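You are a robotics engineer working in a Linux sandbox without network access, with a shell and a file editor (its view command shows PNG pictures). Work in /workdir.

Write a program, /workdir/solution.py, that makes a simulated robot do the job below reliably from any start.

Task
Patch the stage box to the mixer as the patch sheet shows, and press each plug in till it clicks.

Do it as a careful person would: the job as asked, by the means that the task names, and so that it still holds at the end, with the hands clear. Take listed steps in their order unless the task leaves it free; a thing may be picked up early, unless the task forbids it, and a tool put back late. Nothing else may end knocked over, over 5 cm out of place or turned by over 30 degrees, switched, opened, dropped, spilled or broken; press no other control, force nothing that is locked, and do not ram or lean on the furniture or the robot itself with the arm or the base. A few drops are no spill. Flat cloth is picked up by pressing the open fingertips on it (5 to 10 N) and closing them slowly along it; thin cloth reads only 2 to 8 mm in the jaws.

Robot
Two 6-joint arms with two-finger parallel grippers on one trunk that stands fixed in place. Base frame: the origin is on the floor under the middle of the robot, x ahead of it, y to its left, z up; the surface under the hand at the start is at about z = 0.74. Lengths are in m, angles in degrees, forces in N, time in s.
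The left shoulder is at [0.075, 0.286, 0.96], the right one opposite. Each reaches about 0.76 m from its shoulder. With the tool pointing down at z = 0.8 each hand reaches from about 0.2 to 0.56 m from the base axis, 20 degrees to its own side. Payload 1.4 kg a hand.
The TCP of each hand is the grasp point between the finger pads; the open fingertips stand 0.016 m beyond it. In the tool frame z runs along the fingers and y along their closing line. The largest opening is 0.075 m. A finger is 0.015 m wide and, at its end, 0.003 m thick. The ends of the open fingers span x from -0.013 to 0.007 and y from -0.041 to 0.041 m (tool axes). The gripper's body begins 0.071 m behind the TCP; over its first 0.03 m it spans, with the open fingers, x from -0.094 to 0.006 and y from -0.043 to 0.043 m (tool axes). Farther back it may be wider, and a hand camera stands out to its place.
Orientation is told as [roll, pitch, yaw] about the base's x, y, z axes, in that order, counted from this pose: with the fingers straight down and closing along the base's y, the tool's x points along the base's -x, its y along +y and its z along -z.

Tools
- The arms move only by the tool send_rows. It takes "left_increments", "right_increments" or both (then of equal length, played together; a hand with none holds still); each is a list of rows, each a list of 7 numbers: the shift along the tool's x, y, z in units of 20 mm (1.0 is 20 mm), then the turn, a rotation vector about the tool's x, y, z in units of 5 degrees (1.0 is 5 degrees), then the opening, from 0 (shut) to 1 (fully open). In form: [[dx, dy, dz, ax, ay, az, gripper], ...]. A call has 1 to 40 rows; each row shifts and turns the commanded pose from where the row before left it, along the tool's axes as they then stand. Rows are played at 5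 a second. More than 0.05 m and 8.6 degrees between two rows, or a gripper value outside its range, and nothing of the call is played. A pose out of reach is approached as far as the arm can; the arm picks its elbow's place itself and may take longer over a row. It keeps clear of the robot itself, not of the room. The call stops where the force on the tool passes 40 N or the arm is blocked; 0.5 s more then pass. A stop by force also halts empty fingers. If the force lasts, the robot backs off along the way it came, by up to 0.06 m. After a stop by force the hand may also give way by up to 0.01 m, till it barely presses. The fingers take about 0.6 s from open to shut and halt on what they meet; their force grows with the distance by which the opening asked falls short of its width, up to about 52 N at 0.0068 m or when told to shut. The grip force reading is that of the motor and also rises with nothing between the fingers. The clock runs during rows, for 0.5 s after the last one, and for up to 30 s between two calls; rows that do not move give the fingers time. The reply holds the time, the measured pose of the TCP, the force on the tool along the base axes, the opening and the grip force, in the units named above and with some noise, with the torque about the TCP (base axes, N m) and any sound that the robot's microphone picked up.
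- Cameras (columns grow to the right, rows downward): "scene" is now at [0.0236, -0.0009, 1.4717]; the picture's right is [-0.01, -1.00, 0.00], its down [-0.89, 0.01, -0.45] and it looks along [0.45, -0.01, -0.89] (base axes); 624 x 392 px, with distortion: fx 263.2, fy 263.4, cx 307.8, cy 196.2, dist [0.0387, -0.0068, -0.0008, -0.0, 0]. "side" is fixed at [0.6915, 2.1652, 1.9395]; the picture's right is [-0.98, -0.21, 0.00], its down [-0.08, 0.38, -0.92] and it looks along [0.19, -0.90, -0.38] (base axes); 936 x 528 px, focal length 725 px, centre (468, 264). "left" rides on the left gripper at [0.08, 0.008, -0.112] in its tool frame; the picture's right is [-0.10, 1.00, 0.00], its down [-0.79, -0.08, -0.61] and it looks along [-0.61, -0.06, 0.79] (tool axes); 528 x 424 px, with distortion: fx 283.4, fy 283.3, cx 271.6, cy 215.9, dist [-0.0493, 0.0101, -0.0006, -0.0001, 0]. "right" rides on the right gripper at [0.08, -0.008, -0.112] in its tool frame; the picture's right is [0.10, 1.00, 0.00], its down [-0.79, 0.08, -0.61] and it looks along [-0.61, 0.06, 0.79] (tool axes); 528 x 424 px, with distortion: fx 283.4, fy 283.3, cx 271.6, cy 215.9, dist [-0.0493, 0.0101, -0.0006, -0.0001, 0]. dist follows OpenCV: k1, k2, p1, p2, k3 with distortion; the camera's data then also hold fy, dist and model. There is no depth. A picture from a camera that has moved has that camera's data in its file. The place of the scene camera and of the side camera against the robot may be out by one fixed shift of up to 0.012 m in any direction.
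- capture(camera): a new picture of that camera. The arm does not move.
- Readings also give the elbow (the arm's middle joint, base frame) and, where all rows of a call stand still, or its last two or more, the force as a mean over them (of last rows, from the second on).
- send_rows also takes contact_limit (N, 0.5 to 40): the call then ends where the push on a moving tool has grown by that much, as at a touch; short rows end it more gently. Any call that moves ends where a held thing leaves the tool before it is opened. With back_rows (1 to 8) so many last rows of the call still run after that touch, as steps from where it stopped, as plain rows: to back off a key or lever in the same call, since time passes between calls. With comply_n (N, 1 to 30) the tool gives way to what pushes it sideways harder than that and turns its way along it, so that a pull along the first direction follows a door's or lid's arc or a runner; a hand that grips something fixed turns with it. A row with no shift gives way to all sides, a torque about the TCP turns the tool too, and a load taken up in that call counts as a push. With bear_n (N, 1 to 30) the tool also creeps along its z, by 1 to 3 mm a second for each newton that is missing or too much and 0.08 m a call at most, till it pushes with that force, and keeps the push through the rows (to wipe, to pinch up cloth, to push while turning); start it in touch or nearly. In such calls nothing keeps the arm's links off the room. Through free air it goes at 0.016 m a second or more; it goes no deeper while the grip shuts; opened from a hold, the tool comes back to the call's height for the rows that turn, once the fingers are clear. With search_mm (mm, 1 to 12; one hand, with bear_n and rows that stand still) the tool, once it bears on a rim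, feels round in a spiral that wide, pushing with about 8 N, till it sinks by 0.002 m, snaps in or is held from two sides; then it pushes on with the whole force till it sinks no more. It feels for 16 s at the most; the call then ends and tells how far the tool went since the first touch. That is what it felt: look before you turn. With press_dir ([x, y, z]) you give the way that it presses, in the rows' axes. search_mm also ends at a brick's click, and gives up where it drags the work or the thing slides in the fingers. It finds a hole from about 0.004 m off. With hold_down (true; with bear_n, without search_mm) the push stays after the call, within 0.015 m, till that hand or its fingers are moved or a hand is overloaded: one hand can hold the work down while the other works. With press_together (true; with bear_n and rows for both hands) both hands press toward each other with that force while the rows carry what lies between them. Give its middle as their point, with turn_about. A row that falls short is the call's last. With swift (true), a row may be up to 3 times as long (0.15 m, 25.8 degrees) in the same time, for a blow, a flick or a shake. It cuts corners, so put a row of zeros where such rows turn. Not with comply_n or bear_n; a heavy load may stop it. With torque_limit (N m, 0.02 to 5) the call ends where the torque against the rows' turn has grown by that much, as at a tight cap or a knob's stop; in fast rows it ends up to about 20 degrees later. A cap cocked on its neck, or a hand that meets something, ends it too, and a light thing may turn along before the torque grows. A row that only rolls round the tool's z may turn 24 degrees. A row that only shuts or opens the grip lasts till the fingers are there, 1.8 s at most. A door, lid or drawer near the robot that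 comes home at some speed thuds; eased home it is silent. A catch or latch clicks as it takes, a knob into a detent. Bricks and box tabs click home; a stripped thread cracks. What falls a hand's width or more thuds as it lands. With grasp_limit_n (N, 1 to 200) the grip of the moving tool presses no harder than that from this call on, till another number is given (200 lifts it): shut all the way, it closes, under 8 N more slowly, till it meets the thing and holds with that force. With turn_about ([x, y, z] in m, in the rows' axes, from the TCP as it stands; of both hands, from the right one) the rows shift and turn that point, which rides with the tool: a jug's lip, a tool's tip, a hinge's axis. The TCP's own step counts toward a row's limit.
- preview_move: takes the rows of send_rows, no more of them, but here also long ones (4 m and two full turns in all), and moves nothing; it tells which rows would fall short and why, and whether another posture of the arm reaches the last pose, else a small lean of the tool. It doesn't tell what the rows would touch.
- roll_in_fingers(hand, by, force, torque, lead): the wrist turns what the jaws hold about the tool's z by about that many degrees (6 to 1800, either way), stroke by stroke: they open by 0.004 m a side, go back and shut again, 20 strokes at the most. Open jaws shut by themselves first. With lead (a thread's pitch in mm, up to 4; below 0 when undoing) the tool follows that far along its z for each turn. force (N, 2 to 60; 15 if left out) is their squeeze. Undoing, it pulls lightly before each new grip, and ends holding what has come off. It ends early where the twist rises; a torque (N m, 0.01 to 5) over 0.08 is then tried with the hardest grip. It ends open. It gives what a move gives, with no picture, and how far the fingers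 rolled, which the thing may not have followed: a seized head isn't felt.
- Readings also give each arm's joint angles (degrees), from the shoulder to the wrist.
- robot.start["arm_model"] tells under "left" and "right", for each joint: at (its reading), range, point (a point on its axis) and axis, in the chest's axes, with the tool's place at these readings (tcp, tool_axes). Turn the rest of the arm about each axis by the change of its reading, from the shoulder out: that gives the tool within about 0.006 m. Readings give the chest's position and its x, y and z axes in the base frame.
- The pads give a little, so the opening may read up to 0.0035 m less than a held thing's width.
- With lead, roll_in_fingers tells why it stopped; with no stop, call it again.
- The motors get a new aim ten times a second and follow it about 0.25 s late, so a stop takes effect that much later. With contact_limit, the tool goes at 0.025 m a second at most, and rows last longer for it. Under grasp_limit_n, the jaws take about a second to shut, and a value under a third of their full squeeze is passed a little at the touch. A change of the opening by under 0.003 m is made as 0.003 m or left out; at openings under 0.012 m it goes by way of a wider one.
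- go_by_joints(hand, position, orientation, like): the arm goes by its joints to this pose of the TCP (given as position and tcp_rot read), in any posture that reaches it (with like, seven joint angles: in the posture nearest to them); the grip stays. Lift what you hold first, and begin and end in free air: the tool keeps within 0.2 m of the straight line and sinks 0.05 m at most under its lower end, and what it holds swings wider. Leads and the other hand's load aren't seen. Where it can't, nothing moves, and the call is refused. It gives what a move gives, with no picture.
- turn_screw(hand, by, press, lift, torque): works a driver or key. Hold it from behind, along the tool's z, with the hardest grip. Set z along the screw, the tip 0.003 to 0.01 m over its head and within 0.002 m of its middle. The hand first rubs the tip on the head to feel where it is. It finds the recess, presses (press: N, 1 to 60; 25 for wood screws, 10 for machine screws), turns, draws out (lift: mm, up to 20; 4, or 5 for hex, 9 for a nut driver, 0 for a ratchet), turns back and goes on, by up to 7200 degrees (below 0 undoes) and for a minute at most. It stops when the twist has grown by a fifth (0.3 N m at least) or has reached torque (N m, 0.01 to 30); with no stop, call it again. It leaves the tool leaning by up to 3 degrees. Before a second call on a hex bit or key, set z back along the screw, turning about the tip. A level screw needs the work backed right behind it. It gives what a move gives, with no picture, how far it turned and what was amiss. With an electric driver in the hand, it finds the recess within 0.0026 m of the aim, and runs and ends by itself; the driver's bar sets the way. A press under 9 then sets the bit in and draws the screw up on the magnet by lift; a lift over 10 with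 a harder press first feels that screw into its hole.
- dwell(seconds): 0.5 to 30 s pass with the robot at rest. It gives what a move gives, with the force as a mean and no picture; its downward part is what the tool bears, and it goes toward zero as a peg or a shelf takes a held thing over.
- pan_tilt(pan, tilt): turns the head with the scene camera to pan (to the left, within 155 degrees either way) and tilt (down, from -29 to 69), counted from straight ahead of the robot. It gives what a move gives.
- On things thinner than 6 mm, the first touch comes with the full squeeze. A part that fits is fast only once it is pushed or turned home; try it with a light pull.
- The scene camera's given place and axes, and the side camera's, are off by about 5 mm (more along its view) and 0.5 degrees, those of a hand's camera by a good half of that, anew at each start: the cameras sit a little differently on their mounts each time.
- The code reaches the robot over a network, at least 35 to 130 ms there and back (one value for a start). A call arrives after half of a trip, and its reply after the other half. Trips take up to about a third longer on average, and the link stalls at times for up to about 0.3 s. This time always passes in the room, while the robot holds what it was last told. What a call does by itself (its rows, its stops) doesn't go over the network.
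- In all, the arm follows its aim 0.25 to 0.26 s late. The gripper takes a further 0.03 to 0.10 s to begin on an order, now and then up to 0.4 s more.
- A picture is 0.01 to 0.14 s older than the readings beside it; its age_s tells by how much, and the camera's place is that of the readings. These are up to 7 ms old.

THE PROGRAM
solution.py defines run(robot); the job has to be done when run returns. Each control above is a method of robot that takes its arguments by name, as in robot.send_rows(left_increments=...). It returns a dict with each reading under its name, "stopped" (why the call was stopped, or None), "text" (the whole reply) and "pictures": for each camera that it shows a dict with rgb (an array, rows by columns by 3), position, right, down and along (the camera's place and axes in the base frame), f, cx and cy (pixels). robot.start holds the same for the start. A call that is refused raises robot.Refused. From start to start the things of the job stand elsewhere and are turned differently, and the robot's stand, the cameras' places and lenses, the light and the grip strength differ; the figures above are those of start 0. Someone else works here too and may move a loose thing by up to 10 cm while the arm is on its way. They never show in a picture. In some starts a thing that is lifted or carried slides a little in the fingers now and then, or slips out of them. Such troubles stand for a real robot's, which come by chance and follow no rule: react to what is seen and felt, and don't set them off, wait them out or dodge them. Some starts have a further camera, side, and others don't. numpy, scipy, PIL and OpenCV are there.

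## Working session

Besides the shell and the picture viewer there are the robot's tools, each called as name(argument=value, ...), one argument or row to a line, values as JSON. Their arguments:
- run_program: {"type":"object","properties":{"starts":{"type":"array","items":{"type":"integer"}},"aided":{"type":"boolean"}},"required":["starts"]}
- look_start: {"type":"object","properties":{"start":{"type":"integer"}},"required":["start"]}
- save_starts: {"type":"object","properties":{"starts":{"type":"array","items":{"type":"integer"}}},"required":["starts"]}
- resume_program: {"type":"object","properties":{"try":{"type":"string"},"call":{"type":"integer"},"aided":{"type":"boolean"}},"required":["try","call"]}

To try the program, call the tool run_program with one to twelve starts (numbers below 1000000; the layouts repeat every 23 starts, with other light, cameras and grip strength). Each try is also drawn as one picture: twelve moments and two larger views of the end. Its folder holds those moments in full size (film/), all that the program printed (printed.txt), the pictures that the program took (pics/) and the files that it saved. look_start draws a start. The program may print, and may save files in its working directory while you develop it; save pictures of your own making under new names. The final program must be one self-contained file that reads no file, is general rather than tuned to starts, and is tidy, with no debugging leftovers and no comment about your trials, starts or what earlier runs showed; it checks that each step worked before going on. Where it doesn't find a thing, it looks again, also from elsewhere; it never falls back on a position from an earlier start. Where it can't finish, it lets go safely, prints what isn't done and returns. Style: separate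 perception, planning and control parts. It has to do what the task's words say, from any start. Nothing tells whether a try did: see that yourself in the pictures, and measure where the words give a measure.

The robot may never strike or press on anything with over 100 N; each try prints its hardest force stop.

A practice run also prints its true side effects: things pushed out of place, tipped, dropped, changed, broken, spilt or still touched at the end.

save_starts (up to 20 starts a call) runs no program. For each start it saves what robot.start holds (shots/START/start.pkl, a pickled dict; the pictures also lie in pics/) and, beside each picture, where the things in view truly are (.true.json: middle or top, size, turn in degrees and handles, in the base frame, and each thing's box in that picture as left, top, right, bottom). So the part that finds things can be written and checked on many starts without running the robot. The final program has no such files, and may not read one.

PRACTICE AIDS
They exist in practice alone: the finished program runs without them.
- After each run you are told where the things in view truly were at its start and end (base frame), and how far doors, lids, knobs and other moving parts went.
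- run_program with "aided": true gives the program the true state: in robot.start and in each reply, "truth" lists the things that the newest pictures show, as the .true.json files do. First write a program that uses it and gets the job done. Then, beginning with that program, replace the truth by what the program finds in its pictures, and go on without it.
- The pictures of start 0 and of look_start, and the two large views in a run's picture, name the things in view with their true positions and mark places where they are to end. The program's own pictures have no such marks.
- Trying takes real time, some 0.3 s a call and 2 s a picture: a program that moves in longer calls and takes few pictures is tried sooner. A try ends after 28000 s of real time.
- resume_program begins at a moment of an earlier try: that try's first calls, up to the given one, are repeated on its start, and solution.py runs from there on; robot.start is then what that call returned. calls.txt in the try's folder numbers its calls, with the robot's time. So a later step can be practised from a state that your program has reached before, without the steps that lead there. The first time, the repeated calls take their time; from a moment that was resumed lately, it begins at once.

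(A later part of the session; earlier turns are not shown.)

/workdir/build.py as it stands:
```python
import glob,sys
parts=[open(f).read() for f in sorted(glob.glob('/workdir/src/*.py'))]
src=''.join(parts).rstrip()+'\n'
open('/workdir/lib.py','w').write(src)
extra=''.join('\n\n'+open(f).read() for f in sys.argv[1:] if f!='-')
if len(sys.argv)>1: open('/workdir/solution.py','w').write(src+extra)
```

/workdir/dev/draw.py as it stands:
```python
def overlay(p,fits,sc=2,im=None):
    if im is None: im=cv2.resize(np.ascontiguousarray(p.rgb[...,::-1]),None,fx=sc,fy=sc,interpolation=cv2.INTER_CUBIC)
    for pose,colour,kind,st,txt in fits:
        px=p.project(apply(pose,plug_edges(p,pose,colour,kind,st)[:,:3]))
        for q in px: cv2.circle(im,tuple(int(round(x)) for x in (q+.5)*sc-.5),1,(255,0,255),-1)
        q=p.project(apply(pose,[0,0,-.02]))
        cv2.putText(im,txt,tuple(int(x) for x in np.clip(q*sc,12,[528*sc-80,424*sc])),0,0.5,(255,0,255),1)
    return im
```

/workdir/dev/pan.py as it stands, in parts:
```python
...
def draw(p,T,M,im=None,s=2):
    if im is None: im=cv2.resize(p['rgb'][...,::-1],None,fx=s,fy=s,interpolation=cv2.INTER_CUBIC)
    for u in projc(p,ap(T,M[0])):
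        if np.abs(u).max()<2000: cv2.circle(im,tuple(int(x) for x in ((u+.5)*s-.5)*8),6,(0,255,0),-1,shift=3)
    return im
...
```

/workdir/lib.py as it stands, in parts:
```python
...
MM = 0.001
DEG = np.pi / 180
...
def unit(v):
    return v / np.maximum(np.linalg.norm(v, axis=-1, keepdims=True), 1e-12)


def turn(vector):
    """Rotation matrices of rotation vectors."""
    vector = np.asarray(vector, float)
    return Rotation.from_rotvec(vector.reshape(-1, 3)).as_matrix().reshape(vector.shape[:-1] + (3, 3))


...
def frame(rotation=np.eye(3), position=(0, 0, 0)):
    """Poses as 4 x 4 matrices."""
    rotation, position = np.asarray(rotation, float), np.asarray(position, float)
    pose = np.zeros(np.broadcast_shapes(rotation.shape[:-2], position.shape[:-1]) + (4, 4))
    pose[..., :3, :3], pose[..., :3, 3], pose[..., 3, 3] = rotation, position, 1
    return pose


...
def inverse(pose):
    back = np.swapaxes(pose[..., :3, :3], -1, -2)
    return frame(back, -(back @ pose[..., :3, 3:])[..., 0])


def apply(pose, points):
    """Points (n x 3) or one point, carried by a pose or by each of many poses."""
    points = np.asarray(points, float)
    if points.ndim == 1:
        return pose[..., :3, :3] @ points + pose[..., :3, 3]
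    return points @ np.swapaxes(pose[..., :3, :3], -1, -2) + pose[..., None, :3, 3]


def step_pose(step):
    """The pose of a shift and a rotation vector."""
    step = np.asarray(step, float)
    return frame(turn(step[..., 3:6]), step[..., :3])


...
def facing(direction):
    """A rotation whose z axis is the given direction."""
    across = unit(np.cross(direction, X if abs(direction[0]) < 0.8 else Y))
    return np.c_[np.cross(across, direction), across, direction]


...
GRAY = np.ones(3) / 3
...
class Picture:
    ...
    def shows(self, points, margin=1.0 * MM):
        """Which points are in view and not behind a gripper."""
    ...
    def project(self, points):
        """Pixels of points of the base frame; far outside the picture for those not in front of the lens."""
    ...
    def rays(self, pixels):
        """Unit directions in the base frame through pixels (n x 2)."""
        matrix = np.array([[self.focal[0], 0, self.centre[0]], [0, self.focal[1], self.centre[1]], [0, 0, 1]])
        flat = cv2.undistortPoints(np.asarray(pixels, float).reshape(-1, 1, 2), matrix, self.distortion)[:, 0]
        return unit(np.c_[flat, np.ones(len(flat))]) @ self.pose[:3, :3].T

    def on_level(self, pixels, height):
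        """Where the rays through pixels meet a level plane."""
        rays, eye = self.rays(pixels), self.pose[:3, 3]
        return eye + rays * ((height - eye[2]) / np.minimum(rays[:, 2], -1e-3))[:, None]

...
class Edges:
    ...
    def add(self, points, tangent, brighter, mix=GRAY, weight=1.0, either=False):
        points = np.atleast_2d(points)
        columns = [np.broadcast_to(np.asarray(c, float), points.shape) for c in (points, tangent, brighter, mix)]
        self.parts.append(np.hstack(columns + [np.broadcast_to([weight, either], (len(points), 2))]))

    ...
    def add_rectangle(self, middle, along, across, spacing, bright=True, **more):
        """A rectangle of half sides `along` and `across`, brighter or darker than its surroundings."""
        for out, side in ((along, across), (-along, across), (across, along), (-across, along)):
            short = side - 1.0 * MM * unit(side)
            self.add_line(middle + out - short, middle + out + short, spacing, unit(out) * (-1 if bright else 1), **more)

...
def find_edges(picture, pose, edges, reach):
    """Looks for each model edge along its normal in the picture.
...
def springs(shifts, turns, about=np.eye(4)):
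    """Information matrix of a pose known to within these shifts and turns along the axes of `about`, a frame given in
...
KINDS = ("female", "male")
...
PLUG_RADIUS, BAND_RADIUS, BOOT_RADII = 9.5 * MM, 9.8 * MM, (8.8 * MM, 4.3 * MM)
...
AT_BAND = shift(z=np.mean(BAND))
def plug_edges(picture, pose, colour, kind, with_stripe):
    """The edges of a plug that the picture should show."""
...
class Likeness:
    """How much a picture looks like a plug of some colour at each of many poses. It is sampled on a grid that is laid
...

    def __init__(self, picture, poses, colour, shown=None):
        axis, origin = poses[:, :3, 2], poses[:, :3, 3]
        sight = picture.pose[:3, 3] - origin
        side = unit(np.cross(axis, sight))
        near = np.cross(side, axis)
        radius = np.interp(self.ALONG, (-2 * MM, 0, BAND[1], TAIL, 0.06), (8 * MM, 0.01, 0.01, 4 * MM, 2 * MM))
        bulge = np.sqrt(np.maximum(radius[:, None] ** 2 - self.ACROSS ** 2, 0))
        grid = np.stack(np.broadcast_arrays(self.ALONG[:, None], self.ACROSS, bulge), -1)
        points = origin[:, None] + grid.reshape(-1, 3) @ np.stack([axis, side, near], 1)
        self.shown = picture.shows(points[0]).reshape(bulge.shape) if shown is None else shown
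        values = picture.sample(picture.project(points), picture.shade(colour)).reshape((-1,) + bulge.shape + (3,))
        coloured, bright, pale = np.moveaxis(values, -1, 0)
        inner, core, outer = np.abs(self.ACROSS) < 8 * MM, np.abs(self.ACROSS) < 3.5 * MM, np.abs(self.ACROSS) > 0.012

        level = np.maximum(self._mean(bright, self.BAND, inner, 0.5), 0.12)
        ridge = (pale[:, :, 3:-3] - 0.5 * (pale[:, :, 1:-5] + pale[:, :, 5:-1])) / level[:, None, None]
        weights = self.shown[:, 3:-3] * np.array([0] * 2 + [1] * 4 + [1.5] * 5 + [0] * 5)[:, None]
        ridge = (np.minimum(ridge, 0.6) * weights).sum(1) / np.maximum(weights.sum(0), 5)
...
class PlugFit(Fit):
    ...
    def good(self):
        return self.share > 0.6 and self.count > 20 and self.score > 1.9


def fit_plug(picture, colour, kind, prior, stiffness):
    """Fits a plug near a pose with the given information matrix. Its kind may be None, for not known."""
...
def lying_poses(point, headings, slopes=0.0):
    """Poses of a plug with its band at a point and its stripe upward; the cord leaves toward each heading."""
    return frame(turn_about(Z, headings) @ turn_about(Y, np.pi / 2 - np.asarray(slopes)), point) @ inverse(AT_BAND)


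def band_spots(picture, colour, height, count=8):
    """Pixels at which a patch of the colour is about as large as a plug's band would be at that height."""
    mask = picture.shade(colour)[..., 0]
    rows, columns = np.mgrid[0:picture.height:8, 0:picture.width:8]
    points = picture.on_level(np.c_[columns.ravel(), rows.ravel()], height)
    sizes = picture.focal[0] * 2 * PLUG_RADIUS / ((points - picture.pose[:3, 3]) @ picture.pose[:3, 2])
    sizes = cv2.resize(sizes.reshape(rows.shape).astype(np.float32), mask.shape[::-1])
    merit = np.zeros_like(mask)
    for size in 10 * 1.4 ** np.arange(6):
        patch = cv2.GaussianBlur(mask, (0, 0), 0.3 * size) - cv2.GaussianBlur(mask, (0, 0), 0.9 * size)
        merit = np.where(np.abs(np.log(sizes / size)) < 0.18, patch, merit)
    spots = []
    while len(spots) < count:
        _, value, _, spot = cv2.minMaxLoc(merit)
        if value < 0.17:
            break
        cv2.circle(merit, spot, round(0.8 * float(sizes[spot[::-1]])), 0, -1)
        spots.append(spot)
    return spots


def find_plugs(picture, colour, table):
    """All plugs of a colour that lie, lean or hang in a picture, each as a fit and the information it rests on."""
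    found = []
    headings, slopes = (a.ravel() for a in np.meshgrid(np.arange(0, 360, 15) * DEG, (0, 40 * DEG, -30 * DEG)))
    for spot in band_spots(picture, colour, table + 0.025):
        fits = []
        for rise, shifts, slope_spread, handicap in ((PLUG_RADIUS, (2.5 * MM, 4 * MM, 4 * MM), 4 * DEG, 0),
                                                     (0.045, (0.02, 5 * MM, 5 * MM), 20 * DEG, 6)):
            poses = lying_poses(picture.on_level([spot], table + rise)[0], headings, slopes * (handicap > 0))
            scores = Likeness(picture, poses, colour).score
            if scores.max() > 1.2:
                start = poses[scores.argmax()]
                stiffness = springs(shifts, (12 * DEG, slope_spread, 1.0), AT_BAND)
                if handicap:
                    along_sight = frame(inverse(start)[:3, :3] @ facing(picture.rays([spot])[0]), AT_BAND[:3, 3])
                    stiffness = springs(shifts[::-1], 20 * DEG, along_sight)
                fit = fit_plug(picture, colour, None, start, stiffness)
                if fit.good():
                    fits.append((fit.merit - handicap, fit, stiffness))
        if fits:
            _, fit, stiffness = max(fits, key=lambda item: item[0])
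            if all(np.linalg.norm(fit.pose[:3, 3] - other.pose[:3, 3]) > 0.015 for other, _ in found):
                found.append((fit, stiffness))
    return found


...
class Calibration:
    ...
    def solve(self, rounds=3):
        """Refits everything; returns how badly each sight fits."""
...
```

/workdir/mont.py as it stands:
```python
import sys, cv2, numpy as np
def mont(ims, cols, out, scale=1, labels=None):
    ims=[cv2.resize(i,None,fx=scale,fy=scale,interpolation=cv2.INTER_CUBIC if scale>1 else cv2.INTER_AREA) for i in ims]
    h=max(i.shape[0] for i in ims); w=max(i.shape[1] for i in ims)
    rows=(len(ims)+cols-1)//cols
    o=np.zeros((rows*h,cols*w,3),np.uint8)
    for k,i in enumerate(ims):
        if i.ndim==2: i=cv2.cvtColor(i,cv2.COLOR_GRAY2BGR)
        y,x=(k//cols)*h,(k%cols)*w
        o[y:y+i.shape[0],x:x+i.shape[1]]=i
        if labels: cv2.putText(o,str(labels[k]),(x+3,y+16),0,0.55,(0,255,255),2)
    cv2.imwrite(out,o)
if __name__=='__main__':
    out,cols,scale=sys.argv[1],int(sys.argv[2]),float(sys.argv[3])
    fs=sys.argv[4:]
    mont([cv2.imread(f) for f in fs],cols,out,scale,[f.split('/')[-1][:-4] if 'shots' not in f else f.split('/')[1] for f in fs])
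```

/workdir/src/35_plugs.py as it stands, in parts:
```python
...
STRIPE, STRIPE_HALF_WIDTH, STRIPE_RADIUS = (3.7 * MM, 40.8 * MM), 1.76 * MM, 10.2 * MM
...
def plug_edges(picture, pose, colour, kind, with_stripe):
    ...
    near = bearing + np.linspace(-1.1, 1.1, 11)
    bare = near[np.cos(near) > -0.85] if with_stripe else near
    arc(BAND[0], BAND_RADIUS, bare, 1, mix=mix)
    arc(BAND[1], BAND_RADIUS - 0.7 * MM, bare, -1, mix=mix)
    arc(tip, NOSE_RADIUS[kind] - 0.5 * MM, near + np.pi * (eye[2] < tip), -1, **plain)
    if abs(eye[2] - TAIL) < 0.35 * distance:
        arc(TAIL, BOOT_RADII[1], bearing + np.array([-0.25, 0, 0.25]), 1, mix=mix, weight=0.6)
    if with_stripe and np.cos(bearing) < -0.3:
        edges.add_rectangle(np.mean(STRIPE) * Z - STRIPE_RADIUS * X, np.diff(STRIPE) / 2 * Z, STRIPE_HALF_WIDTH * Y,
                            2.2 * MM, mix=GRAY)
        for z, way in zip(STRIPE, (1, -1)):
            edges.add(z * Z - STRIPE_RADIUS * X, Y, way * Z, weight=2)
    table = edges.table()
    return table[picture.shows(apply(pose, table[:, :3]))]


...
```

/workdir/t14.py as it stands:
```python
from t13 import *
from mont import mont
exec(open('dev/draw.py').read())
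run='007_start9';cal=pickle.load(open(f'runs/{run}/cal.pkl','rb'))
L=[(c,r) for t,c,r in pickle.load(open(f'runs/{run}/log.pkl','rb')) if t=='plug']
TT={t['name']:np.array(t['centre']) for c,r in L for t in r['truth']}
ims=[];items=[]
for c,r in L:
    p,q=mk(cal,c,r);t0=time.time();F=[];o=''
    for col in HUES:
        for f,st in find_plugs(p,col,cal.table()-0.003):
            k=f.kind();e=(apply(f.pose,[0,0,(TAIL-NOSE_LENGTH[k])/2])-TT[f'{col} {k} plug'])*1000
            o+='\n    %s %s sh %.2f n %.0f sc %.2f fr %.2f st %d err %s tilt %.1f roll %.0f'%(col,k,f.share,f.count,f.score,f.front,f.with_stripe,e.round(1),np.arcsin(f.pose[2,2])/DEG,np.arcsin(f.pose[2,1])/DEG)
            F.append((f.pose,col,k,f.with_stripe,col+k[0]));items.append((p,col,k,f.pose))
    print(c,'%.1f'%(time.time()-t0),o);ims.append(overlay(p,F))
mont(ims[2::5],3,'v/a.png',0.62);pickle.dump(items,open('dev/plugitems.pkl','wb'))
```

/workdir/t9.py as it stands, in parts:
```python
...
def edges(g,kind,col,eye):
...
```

View /workdir/v/a.png

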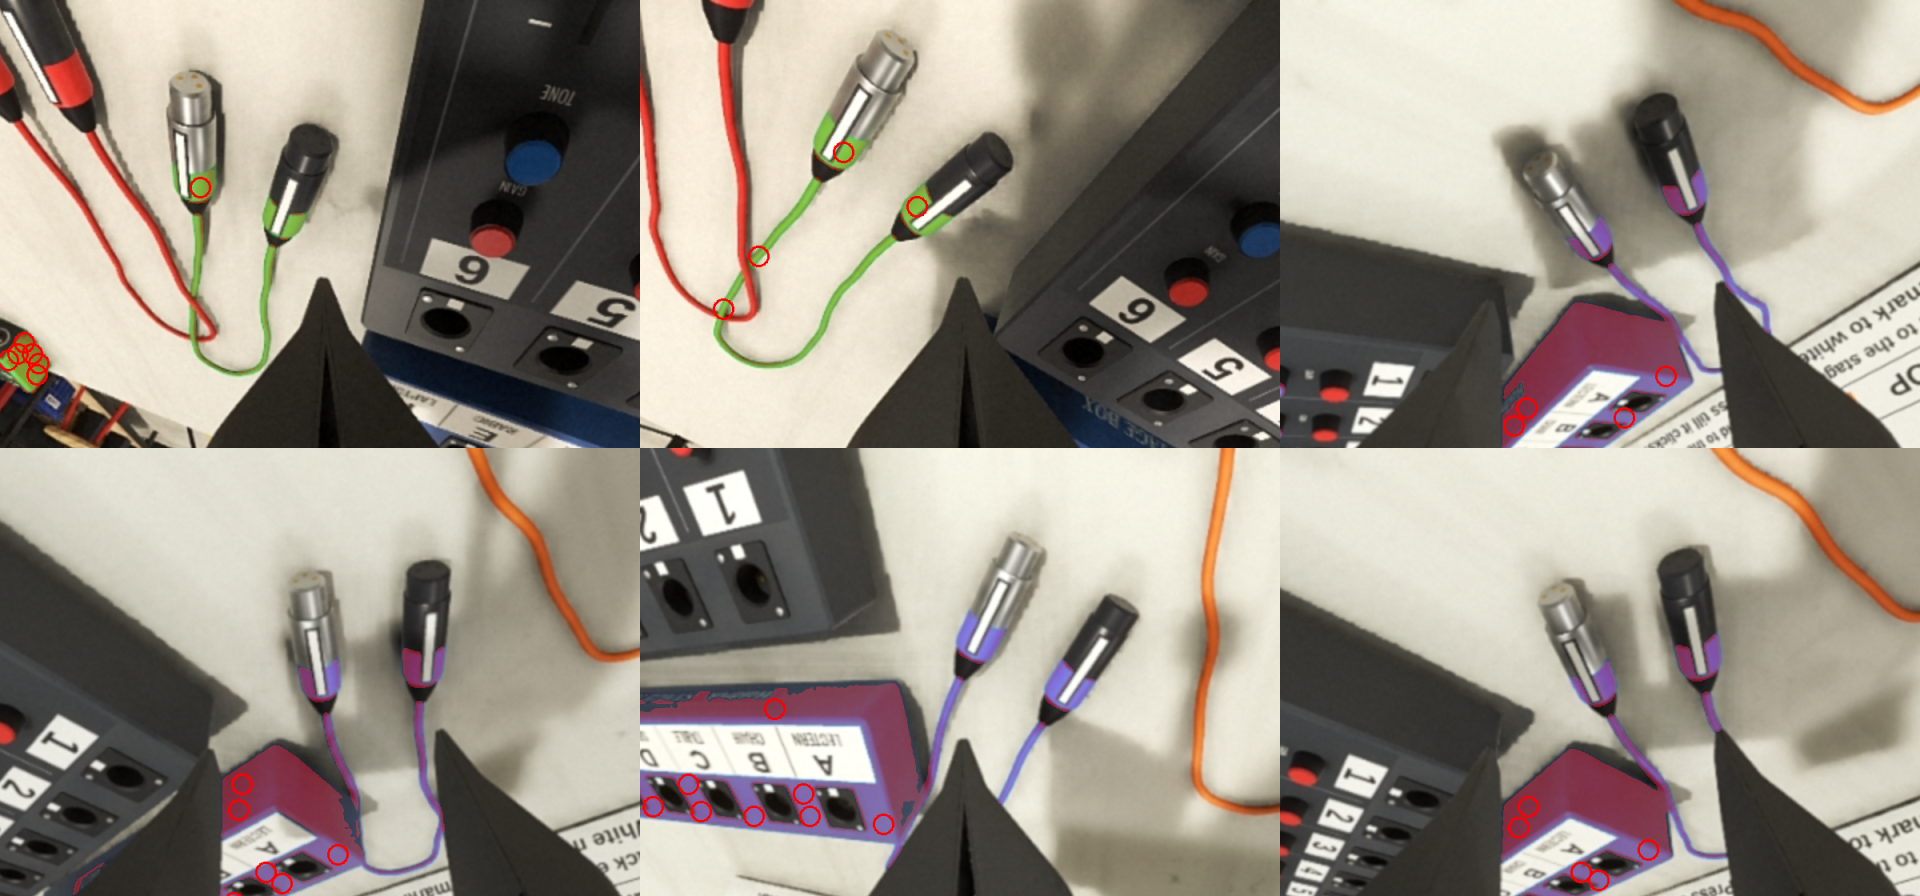

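```bash
cd /workdir; python3 - <<'E'
s=open('/workdir/src/35_plugs.py').read()
s=s.replace("def band_spots(picture, colour, height, count=8):","def band_spots(picture, colour, height, count=40):").replace("if value < 0.17:","if value < 0.11:")
s=s.replace("    merit = np.zeros_like(mask)\n    for size in 10 * 1.4 ** np.arange(6):","    merit = np.zeros_like(mask)\n    for size in 13 * 1.4 ** np.arange(5):").replace("np.abs(np.log(sizes / size)) < 0.18","np.abs(np.log(np.maximum(sizes, 1) / size)) < 0.18")
s=s[:s.index('def find_plugs')]+'''def guess_pose(picture, colour, spot, height, slopes):
    """The best likeness to a plug whose band shows at a pixel and is at about that height, and its pose."""
    headings, slopes, offsets = (a.ravel() for a in np.meshgrid(np.arange(0, 360, 15) * DEG, slopes, (-4 * MM, 0, 4 * MM)))
    poses = lying_poses(picture.on_level([spot], height + 6 * MM)[0], headings, slopes)
    side = unit(np.cross(poses[:, :3, 2], -picture.rays([spot])[0]))
    poses[:, :3, 3] += offsets[:, None] * side - 7 * MM * np.cross(side, poses[:, :3, 2])
    scores = Likeness(picture, poses, colour, unhidden=True).score
    return scores.max(), poses[scores.argmax()]


def find_plugs(picture, colour, table):
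    """The fits of all plugs of a colour that lie, lean or hang in a picture."""
    guesses = [(guess_pose(picture, colour, spot, table + PLUG_RADIUS, [0]),
                guess_pose(picture, colour, spot, table + 0.05, np.array([-30, 0, 40]) * DEG))
               for spot in band_spots(picture, colour, table + 0.025)]
    found = []
    for (flat_score, flat), (score, raised) in sorted(guesses, key=lambda guess: -max(guess[0][0], guess[1][0]))[:7]:
        band = apply(flat, AT_BAND[:3, 3])
        if max(flat_score, score) < 1.7 or any(np.linalg.norm(band - apply(fit.pose, AT_BAND[:3, 3])) < 0.012 for fit in found):
            continue
        fit = fit_plug(picture, colour, None, flat, springs((2.5 * MM, 4 * MM, 4 * MM), (10 * DEG, 4 * DEG, 1.0), AT_BAND))
        if fit.share < 0.8 or not fit.good():
            sight = frame(raised[:3, :3].T @ facing(unit(band - picture.pose[:3, 3])), AT_BAND[:3, 3])
            other = fit_plug(picture, colour, None, raised, springs((5 * MM, 5 * MM, 0.025), 22 * DEG, sight))
            if other.good() and (other.merit > fit.merit + 12 or not fit.good()):
                fit = other
        if fit.good() and all(np.linalg.norm(fit.pose[:3, 3] - known.pose[:3, 3]) > 0.015 for known in found):
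            found.append(fit)
    return found


'''
s=s.replace("colour, shown=None):","colour, unhidden=False):").replace("self.shown = picture.shows(points[0]).reshape(bulge.shape) if shown is None else shown","self.shown = np.ones(bulge.shape, bool) if unhidden else picture.shows(points[0]).reshape(bulge.shape)")
open('/workdir/src/35_plugs.py','w').write(s)
E
python3 build.py; sed -i 's/for f,st in find_plugs/for f in find_plugs/' t14.py; python3 t14.py | awk '/^(left|right)/{printf "\n%s", $0; next}{printf " | %s %s %s %s sc%s fr%s %s", $1,substr($2,1,1),$4,$6,$8,$10,($0 ~ /[0-9][0-9][0-9]\.|[2-9][0-9]\.[0-9] /)?"BAD":""}'
cat > t16.py <<'E'
import lib
from lib import *
import pickle
np.set_printoptions(precision=2,suppress=True,linewidth=200)
items=pickle.load(open('dev/plugitems.pkl','rb'))
names=['nlf','nlm','nrf','nrm','pr','br','c0','c1','b0','b1','tail','s0','s1','sw','sr']
P=np.array([11,14,8.6,7.6,9.5,9.8,8.8,4.3,23.6,42.2,57,3.7,40.8,1.76,10.2]);P0=P.copy()
def setP(P):
    g=dict(zip(names,P*MM));lib.NOSE_LENGTH={'female':g['nlf'],'male':g['nlm']};lib.NOSE_RADIUS={'female':g['nrf'],'male':g['nrm']}
    lib.PLUG_RADIUS=g['pr'];lib.BAND_RADIUS=g['br'];lib.BOOT_RADII=(g['c0'],g['c1']);lib.BAND=(g['b0'],g['b1']);lib.TAIL=g['tail'];lib.STRIPE=(g['s0'],g['s1']);lib.STRIPE_HALF_WIDTH=g['sw'];lib.STRIPE_RADIUS=g['sr']
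keys=[(c,k) for c in('green','blue') for k in KINDS];PL={}
for key in keys:
    Ts=np.array([i[3] for i in items if i[1:3]==key]);pos=np.median(Ts[:,:3,3],0);ax=np.median(Ts[:,:3,2],0)
    PL[key]=np.r_[pos,np.arctan2(ax[1],ax[0]),0,0]
def pp(v): return frame(turn(v[3]*Z)@turn((np.pi/2+v[4])*Y)@turn(v[5]*Z),v[:3])
V=[]
for p in {id(i[0]):i[0] for i in items}.values():
    ks=[i[1:3] for i in items if i[0] is p and i[1:3] in keys and np.linalg.norm(i[3][:3,3]-PL[i[1:3]][:3])<0.02]
    if ks: V.append([p,p.pose.copy(),np.zeros(7),list(set(ks))])
print(len(V));nP=len(P)
for it,reach in enumerate((6,5,4,3,3,2,2,2,2)):
    A=np.diag(np.r_[np.ones(nP)/1.0,np.tile([0,0,0,0,1/(.2*DEG)**2,0],4)]);b=A@np.r_[P-P0,np.concatenate([PL[k] for k in keys])];st=[];ER=[]
    A[0,0]+=25;b[0]+=25*(P[0]-11)
    for p,C0,y,ks in V:
        p.pose=C0@step_pose(y[:6]);R=[];JG=[];JY=[]
        for key in ks:
            setP(P);T=pp(PL[key]);p.__dict__.pop('shows',None);e=plug_edges(p,T,*key,True);p.shows=lambda q,m=0:np.ones(len(q),bool)
            ea=plug_edges(p,T,*key,True);m=(ea[:,None,:6]==e[None,:,:6]).all(2).any(1)
            n,f,w=find_edges(p,T,ea,reach);w=w*m;q=p.project(apply(T,ea[:,:3]))+f[:,None]*n;sg=1.*(ea[:,13]==0)
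            res=lambda e,T:((p.project(apply(T,e[:,:3]))-q)*n).sum(1)-y[6]*sg
            r=res(ea,T);jg=np.zeros((len(r),nP+24));jy=np.zeros((len(r),7))
            for k in range(nP):
                setP(P+1e-3*np.eye(nP)[k]);e2=plug_edges(p,T,*key,True)
                if len(e2)==len(ea): jg[:,k]=(res(e2,T)-r)/1e-3
            for k in range(6):
                jg[:,nP+6*keys.index(key)+k]=(res(ea,pp(PL[key]+1e-6*np.eye(6)[k]))-r)/1e-6
                jy[:,k]=(res(ea,p.pose@step_pose(-1e-6*np.eye(6)[k])@inverse(p.pose)@T)-r)/1e-6
            jy[:,6]=-sg;ww=np.sqrt(w/(1+(r/(.15+.15*reach))**2))/.4;R.append(r*ww);JG.append(jg*ww[:,None]);JY.append(jy*ww[:,None]);ER+=list(np.abs(r[w>.2]))
        sp=1/np.r_[[.7*MM]*3,[.2*DEG]*3,.1];R.append((y-[0,0,0,0,0,0,.1])*sp);JG.append(np.zeros((7,nP+24)));JY.append(np.diag(sp))
        r,jg,jy=np.concatenate(R),np.vstack(JG),np.vstack(JY);H=np.linalg.pinv(jy);Q=jg-jy@H@jg;A+=Q.T@Q;b+=Q.T@r;st.append((H,jg,r))
    d=-np.linalg.solve(A,b);P=P+d[:nP]
    for j,k in enumerate(keys): PL[k]=PL[k]+d[nP+6*j:nP+6*j+6]
    for v,(H,jg,r) in zip(V,st): v[2]=v[2]-H@(r+jg@d)
    print(P,round(np.median(ER),3),round(np.mean(np.array(ER)<.9),3))
print(dict(zip(names,P.round(2).tolist())));print({k:PL[k]*[1e3,1e3,1e3,57,57,57] for k in keys});print(np.array([v[2] for v in V]).mean(0)*[1e3,1e3,1e3,57,57,57,1],np.array([v[2] for v in V]).std(0)*[1e3,1e3,1e3,57,57,57,1])
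from mont import mont
exec(open('dev/draw.py').read());setP(P);ims=[]
for p,C0,y,ks in V[1::4][:6]:
    p.pose=C0@step_pose(y[:6]);im=overlay(p,[(pp(PL[k]),*k,True,'') for k in ks],4);c0=np.clip((p.project(np.mean([apply(pp(PL[k]),[0,0,.02]) for k in ks],0))*4).astype(int),350,[528*4-350,424*4-350]);ims.append(im[c0[1]-350:c0[1]+350,c0[0]-350:c0[0]+350])
mont(ims,3,'v/a.png',0.9)
E
time python3 t16.py
```

```text
right 3.8  | green f 0.83 76 sc3.93 fr0.29  | green m 0.87 71 sc3.91 fr0.76 
right 3.0  | red f 0.86 67 sc3.68 fr0.25  | red m 0.78 34 sc3.57 fr0.75  | green f 0.90 79 sc3.68 fr0.30  | green m 0.89 71 sc3.81 fr0.85  | blue m 0.63 49 sc2.74 fr0.58 BAD | blue m 0.69 31 sc3.00 frnan BAD | blue m 0.61 50 sc2.92 fr0.65 BAD
right 3.8  | green f 0.82 75 sc3.93 fr0.28  | green m 0.90 73 sc3.90 fr0.73  | blue m 0.87 27 sc3.48 frnan  | blue m 0.81 25 sc3.17 frnan BAD
right 2.5  | green m 0.94 75 sc3.90 fr0.70  | green f 0.90 81 sc3.90 fr0.27 
right 3.5  | red f 0.88 82 sc3.39 fr0.26  | red m 0.85 45 sc3.47 fr0.74  | green f 0.93 83 sc3.89 fr0.29  | green m 0.81 64 sc3.89 fr0.80  | blue f 0.68 25 sc2.86 fr0.33 BAD
right 3.6  | green f 0.92 84 sc3.91 fr0.29  | green m 0.87 71 sc3.89 fr0.74 
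right 3.8  | green f 0.80 73 sc3.98 fr0.32  | green m 0.88 71 sc3.93 fr0.72 
right 2.6  | green f 0.88 79 sc3.89 fr0.28  | green m 0.94 74 sc3.90 fr0.71 
right 4.2  | green m 0.89 70 sc3.90 fr0.72  | green f 0.82 75 sc3.91 fr0.29 
right 3.6  | red f 0.97 77 sc3.96 fr0.28  | green m 0.91 72 sc3.87 fr0.66  | green f 0.90 81 sc3.75 fr0.28  | blue f 0.61 38 sc2.69 fr0.44 BAD | blue f 0.66 37 sc2.55 fr0.41 BAD | blue m 0.68 53 sc2.38 fr0.75 BAD
right 3.5  | red f 0.86 52 sc3.93 fr0.32  | red m 0.79 48 sc3.80 fr0.78  | green f 0.83 75 sc3.91 fr0.28  | green m 0.93 74 sc3.93 fr0.73 
right 4.0  | green f 0.85 76 sc3.92 fr0.29  | green m 0.84 68 sc3.92 fr0.71  | green m 0.62 20 sc2.99 fr1.34 BAD
right 2.7  | green f 0.86 77 sc3.91 fr0.29  | green m 0.94 74 sc3.93 fr0.72  | blue f 0.81 28 sc2.93 fr0.50 BAD
right 3.2  | green f 0.93 84 sc3.94 fr0.24  | green m 0.95 75 sc3.90 fr0.59  | blue f 0.88 44 sc3.51 fr0.43 
left 3.4  | blue m 0.86 68 sc3.75 fr0.67  | blue f 0.85 77 sc3.85 fr0.31  | blue m 0.62 33 sc1.94 fr1.09 BAD
left 3.6  | blue f 0.94 85 sc3.95 fr0.27  | blue m 0.93 74 sc3.95 fr0.70 
left 3.6  | blue f 0.90 81 sc3.90 fr0.38  | blue m 0.91 72 sc3.91 fr0.73 
left 3.4  | blue f 0.90 81 sc3.91 fr0.27  | blue m 0.93 74 sc3.81 fr0.64 
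left 3.6  | blue m 0.88 70 sc3.90 fr0.93  | blue f 0.83 74 sc3.90 fr0.26  | blue m 0.61 35 sc3.08 fr1.08 BAD | blue m 0.61 47 sc2.96 fr0.56 BAD
left 3.5  | blue f 0.88 79 sc3.94 fr0.30  | blue m 0.92 73 sc3.87 fr0.65 
left 3.1  | blue f 0.90 81 sc3.85 fr0.37  | blue m 0.82 65 sc3.81 fr0.76  | blue f 0.64 31 sc2.41 fr0.46 BAD
left 4.4  | blue m 0.90 72 sc3.83 fr0.68  | blue f 0.93 84 sc3.82 fr0.27 
left 3.2  | red m 0.77 39 sc2.03 fr0.84 BAD | blue f 0.88 79 sc3.92 fr0.35  | blue m 0.90 72 sc3.81 fr0.71 
left 3.9  | blue m 0.94 74 sc3.86 fr0.63  | blue f 0.93 84 sc3.94 fr0.29 
left 3.8  | blue f 0.93 83 sc3.94 fr0.33  | blue m 0.85 68 sc3.93 fr0.66  | blue m 0.61 28 sc1.99 fr0.77 BAD
left 3.9  | red m 0.64 33 sc2.53 fr0.92 BAD | blue f 0.89 80 sc3.90 fr0.35 
left 3.6  | blue f 0.84 77 sc3.19 fr0.28  | blue f 0.61 38 sc3.31 fr0.36 BAD | blue m 0.90 72 sc3.88 fr0.74 
left 3.9  | blue m 0.87 69 sc3.89 fr0.87  | blue f 0.90 81 sc3.90 fr0.24 28
[10.95 13.14  8.91  7.68  9.75  9.84  9.49  4.35 23.19 41.17 57.31  3.23 40.17  1.67 10.15] 1.237 0.374
[10.96 13.2   8.95  7.83  9.86  9.99  9.57  4.42 23.15 41.01 57.52  3.28 40.4   1.68  9.97] 0.449 0.735
[10.94 13.48  8.95  7.86  9.89 10.11  9.58  4.45 23.02 40.88 57.38  3.32 40.6   1.68  9.93] 0.255 0.853
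[10.92 13.64  8.93  7.88  9.9  10.16  9.58  4.46 22.92 40.78 57.26  3.31 40.68  1.69  9.9 ] 0.187 0.929
[10.92 13.69  8.92  7.89  9.9  10.18  9.59  4.47 22.89 40.75 57.24  3.3  40.69  1.69  9.92] 0.161 0.954
[10.91 13.72  8.92  7.89  9.91 10.19  9.59  4.47 22.88 40.73 57.21  3.29 40.7   1.7   9.93] 0.156 0.961
[10.91 13.73  8.91  7.89  9.91 10.2   9.6   4.47 22.88 40.73 57.21  3.29 40.7   1.7   9.94] 0.151 0.96
[10.91 13.74  8.91  7.89  9.91 10.2   9.6   4.47 22.88 40.73 57.21  3.29 40.7   1.7   9.94] 0.15 0.96
[10.91 13.74  8.91  7.89  9.91 10.2   9.6   4.47 22.88 40.73 57.21  3.29 40.7   1.7   9.94] 0.15 0.959
{'nlf': 10.91, 'nlm': 13.74, 'nrf': 8.91, 'nrm': 7.89, 'pr': 9.91, 'br': 10.2, 'c0': 9.6, 'c1': 4.47, 'b0': 22.88, 'b1': 40.73, 'tail': 57.21, 's0': 3.29, 's1': 40.7, 'sw': 1.7, 'sr': 9.94}
{('green', 'female'): array([ 427.19, -293.  ,  749.15,  -13.8 ,   -0.09,   -0.16]), ('green', 'male'): array([ 421.31, -343.51,  749.28,   -7.41,   -0.02,    0.3 ]), ('blue', 'female'): array([470.22, 145.23, 749.57, -30.94,   0.04,  -0.31]), ('blue', 'male'): array([444.21, 102.44, 749.52, -31.11,   0.03,   0.01])}
[-0.09  0.03  0.02  0.   -0.01 -0.02  0.12] [0.46 0.34 0.46 0.07 0.08 0.08 0.04]
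real	0m10.268s
user	0m19.614s
sys	0m0.279s
```

View /workdir/v/a.png

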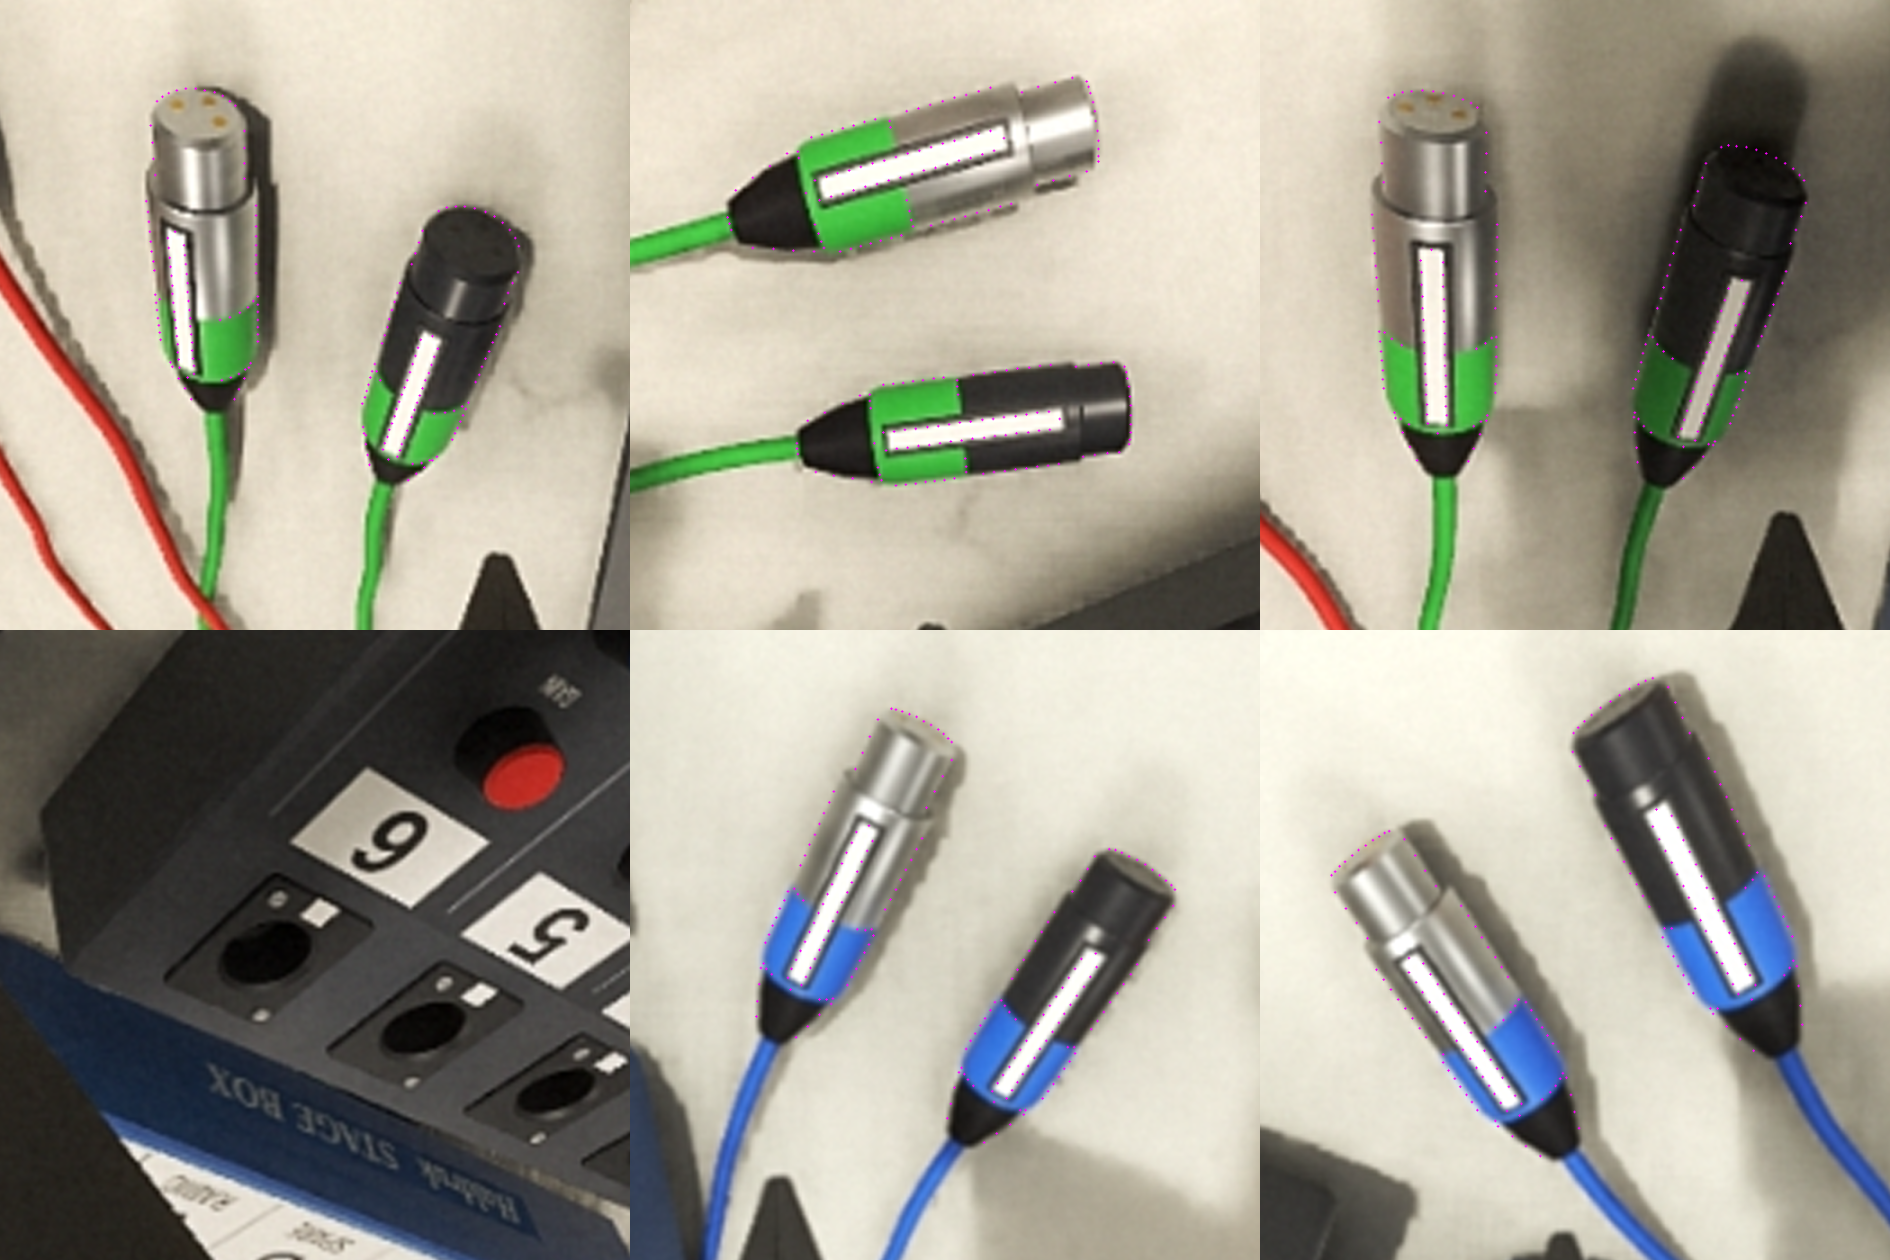

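```bash
cd /workdir; python3 - <<'E'
s=open('/workdir/src/35_plugs.py').read()
s=s.replace('''        edges.add_rectangle(np.mean(STRIPE) * Z - STRIPE_RADIUS * X, np.diff(STRIPE) / 2 * Z, STRIPE_HALF_WIDTH * Y,
                            2.2 * MM, mix=GRAY)
        for z, way in zip(STRIPE, (1, -1)):
            edges.add(z * Z - STRIPE_RADIUS * X, Y, way * Z, weight=2)
''','''        for z, way in zip(STRIPE, (1, -1)):
            edges.add(z * Z - STRIPE_RADIUS * X, Y, way * Z, mix=np.eye(3)[np.argmin(mix)], weight=4)
            edges.add(np.linspace(STRIPE[0] + 2 * MM, STRIPE[1] - 2 * MM, 15)[:, None] * Z - STRIPE_RADIUS * X
                      + way * STRIPE_HALF_WIDTH * Y, Z, -way * Y)
''')
open('/workdir/src/35_plugs.py','w').write(s)
E
python3 build.py; sed -i 's/^P=np.array(\[11,14.*\]);P0/P=np.array([11,14,8.8,7.8,9.7,10,9.4,4.4,23,41,57,3.2,38.6,1.7,10.3]);P0/' t16.py; python3 t16.py | tail -4
```

```text
[10.96 13.84  8.93  7.91  9.93 10.17  9.61  4.42 22.85 40.66 57.19  3.21 37.81  1.69 10.05] 0.149 0.961
{'nlf': 10.96, 'nlm': 13.84, 'nrf': 8.93, 'nrm': 7.91, 'pr': 9.93, 'br': 10.17, 'c0': 9.61, 'c1': 4.42, 'b0': 22.85, 'b1': 40.66, 'tail': 57.19, 's0': 3.21, 's1': 37.81, 'sw': 1.69, 'sr': 10.05}
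{('green', 'female'): array([ 427.23, -293.03,  749.03,  -13.84,   -0.24,   -0.12]), ('green', 'male'): array([ 421.37, -343.54,  749.17,   -7.42,   -0.13,    0.24]), ('blue', 'female'): array([470.2 , 145.2 , 749.5 , -30.93,  -0.08,  -0.22]), ('blue', 'male'): array([444.26, 102.4 , 749.47, -31.11,  -0.08,   0.02])}
[-0.11  0.03  0.03  0.02 -0.01 -0.01  0.14] [0.46 0.33 0.47 0.07 0.09 0.08 0.04]
```

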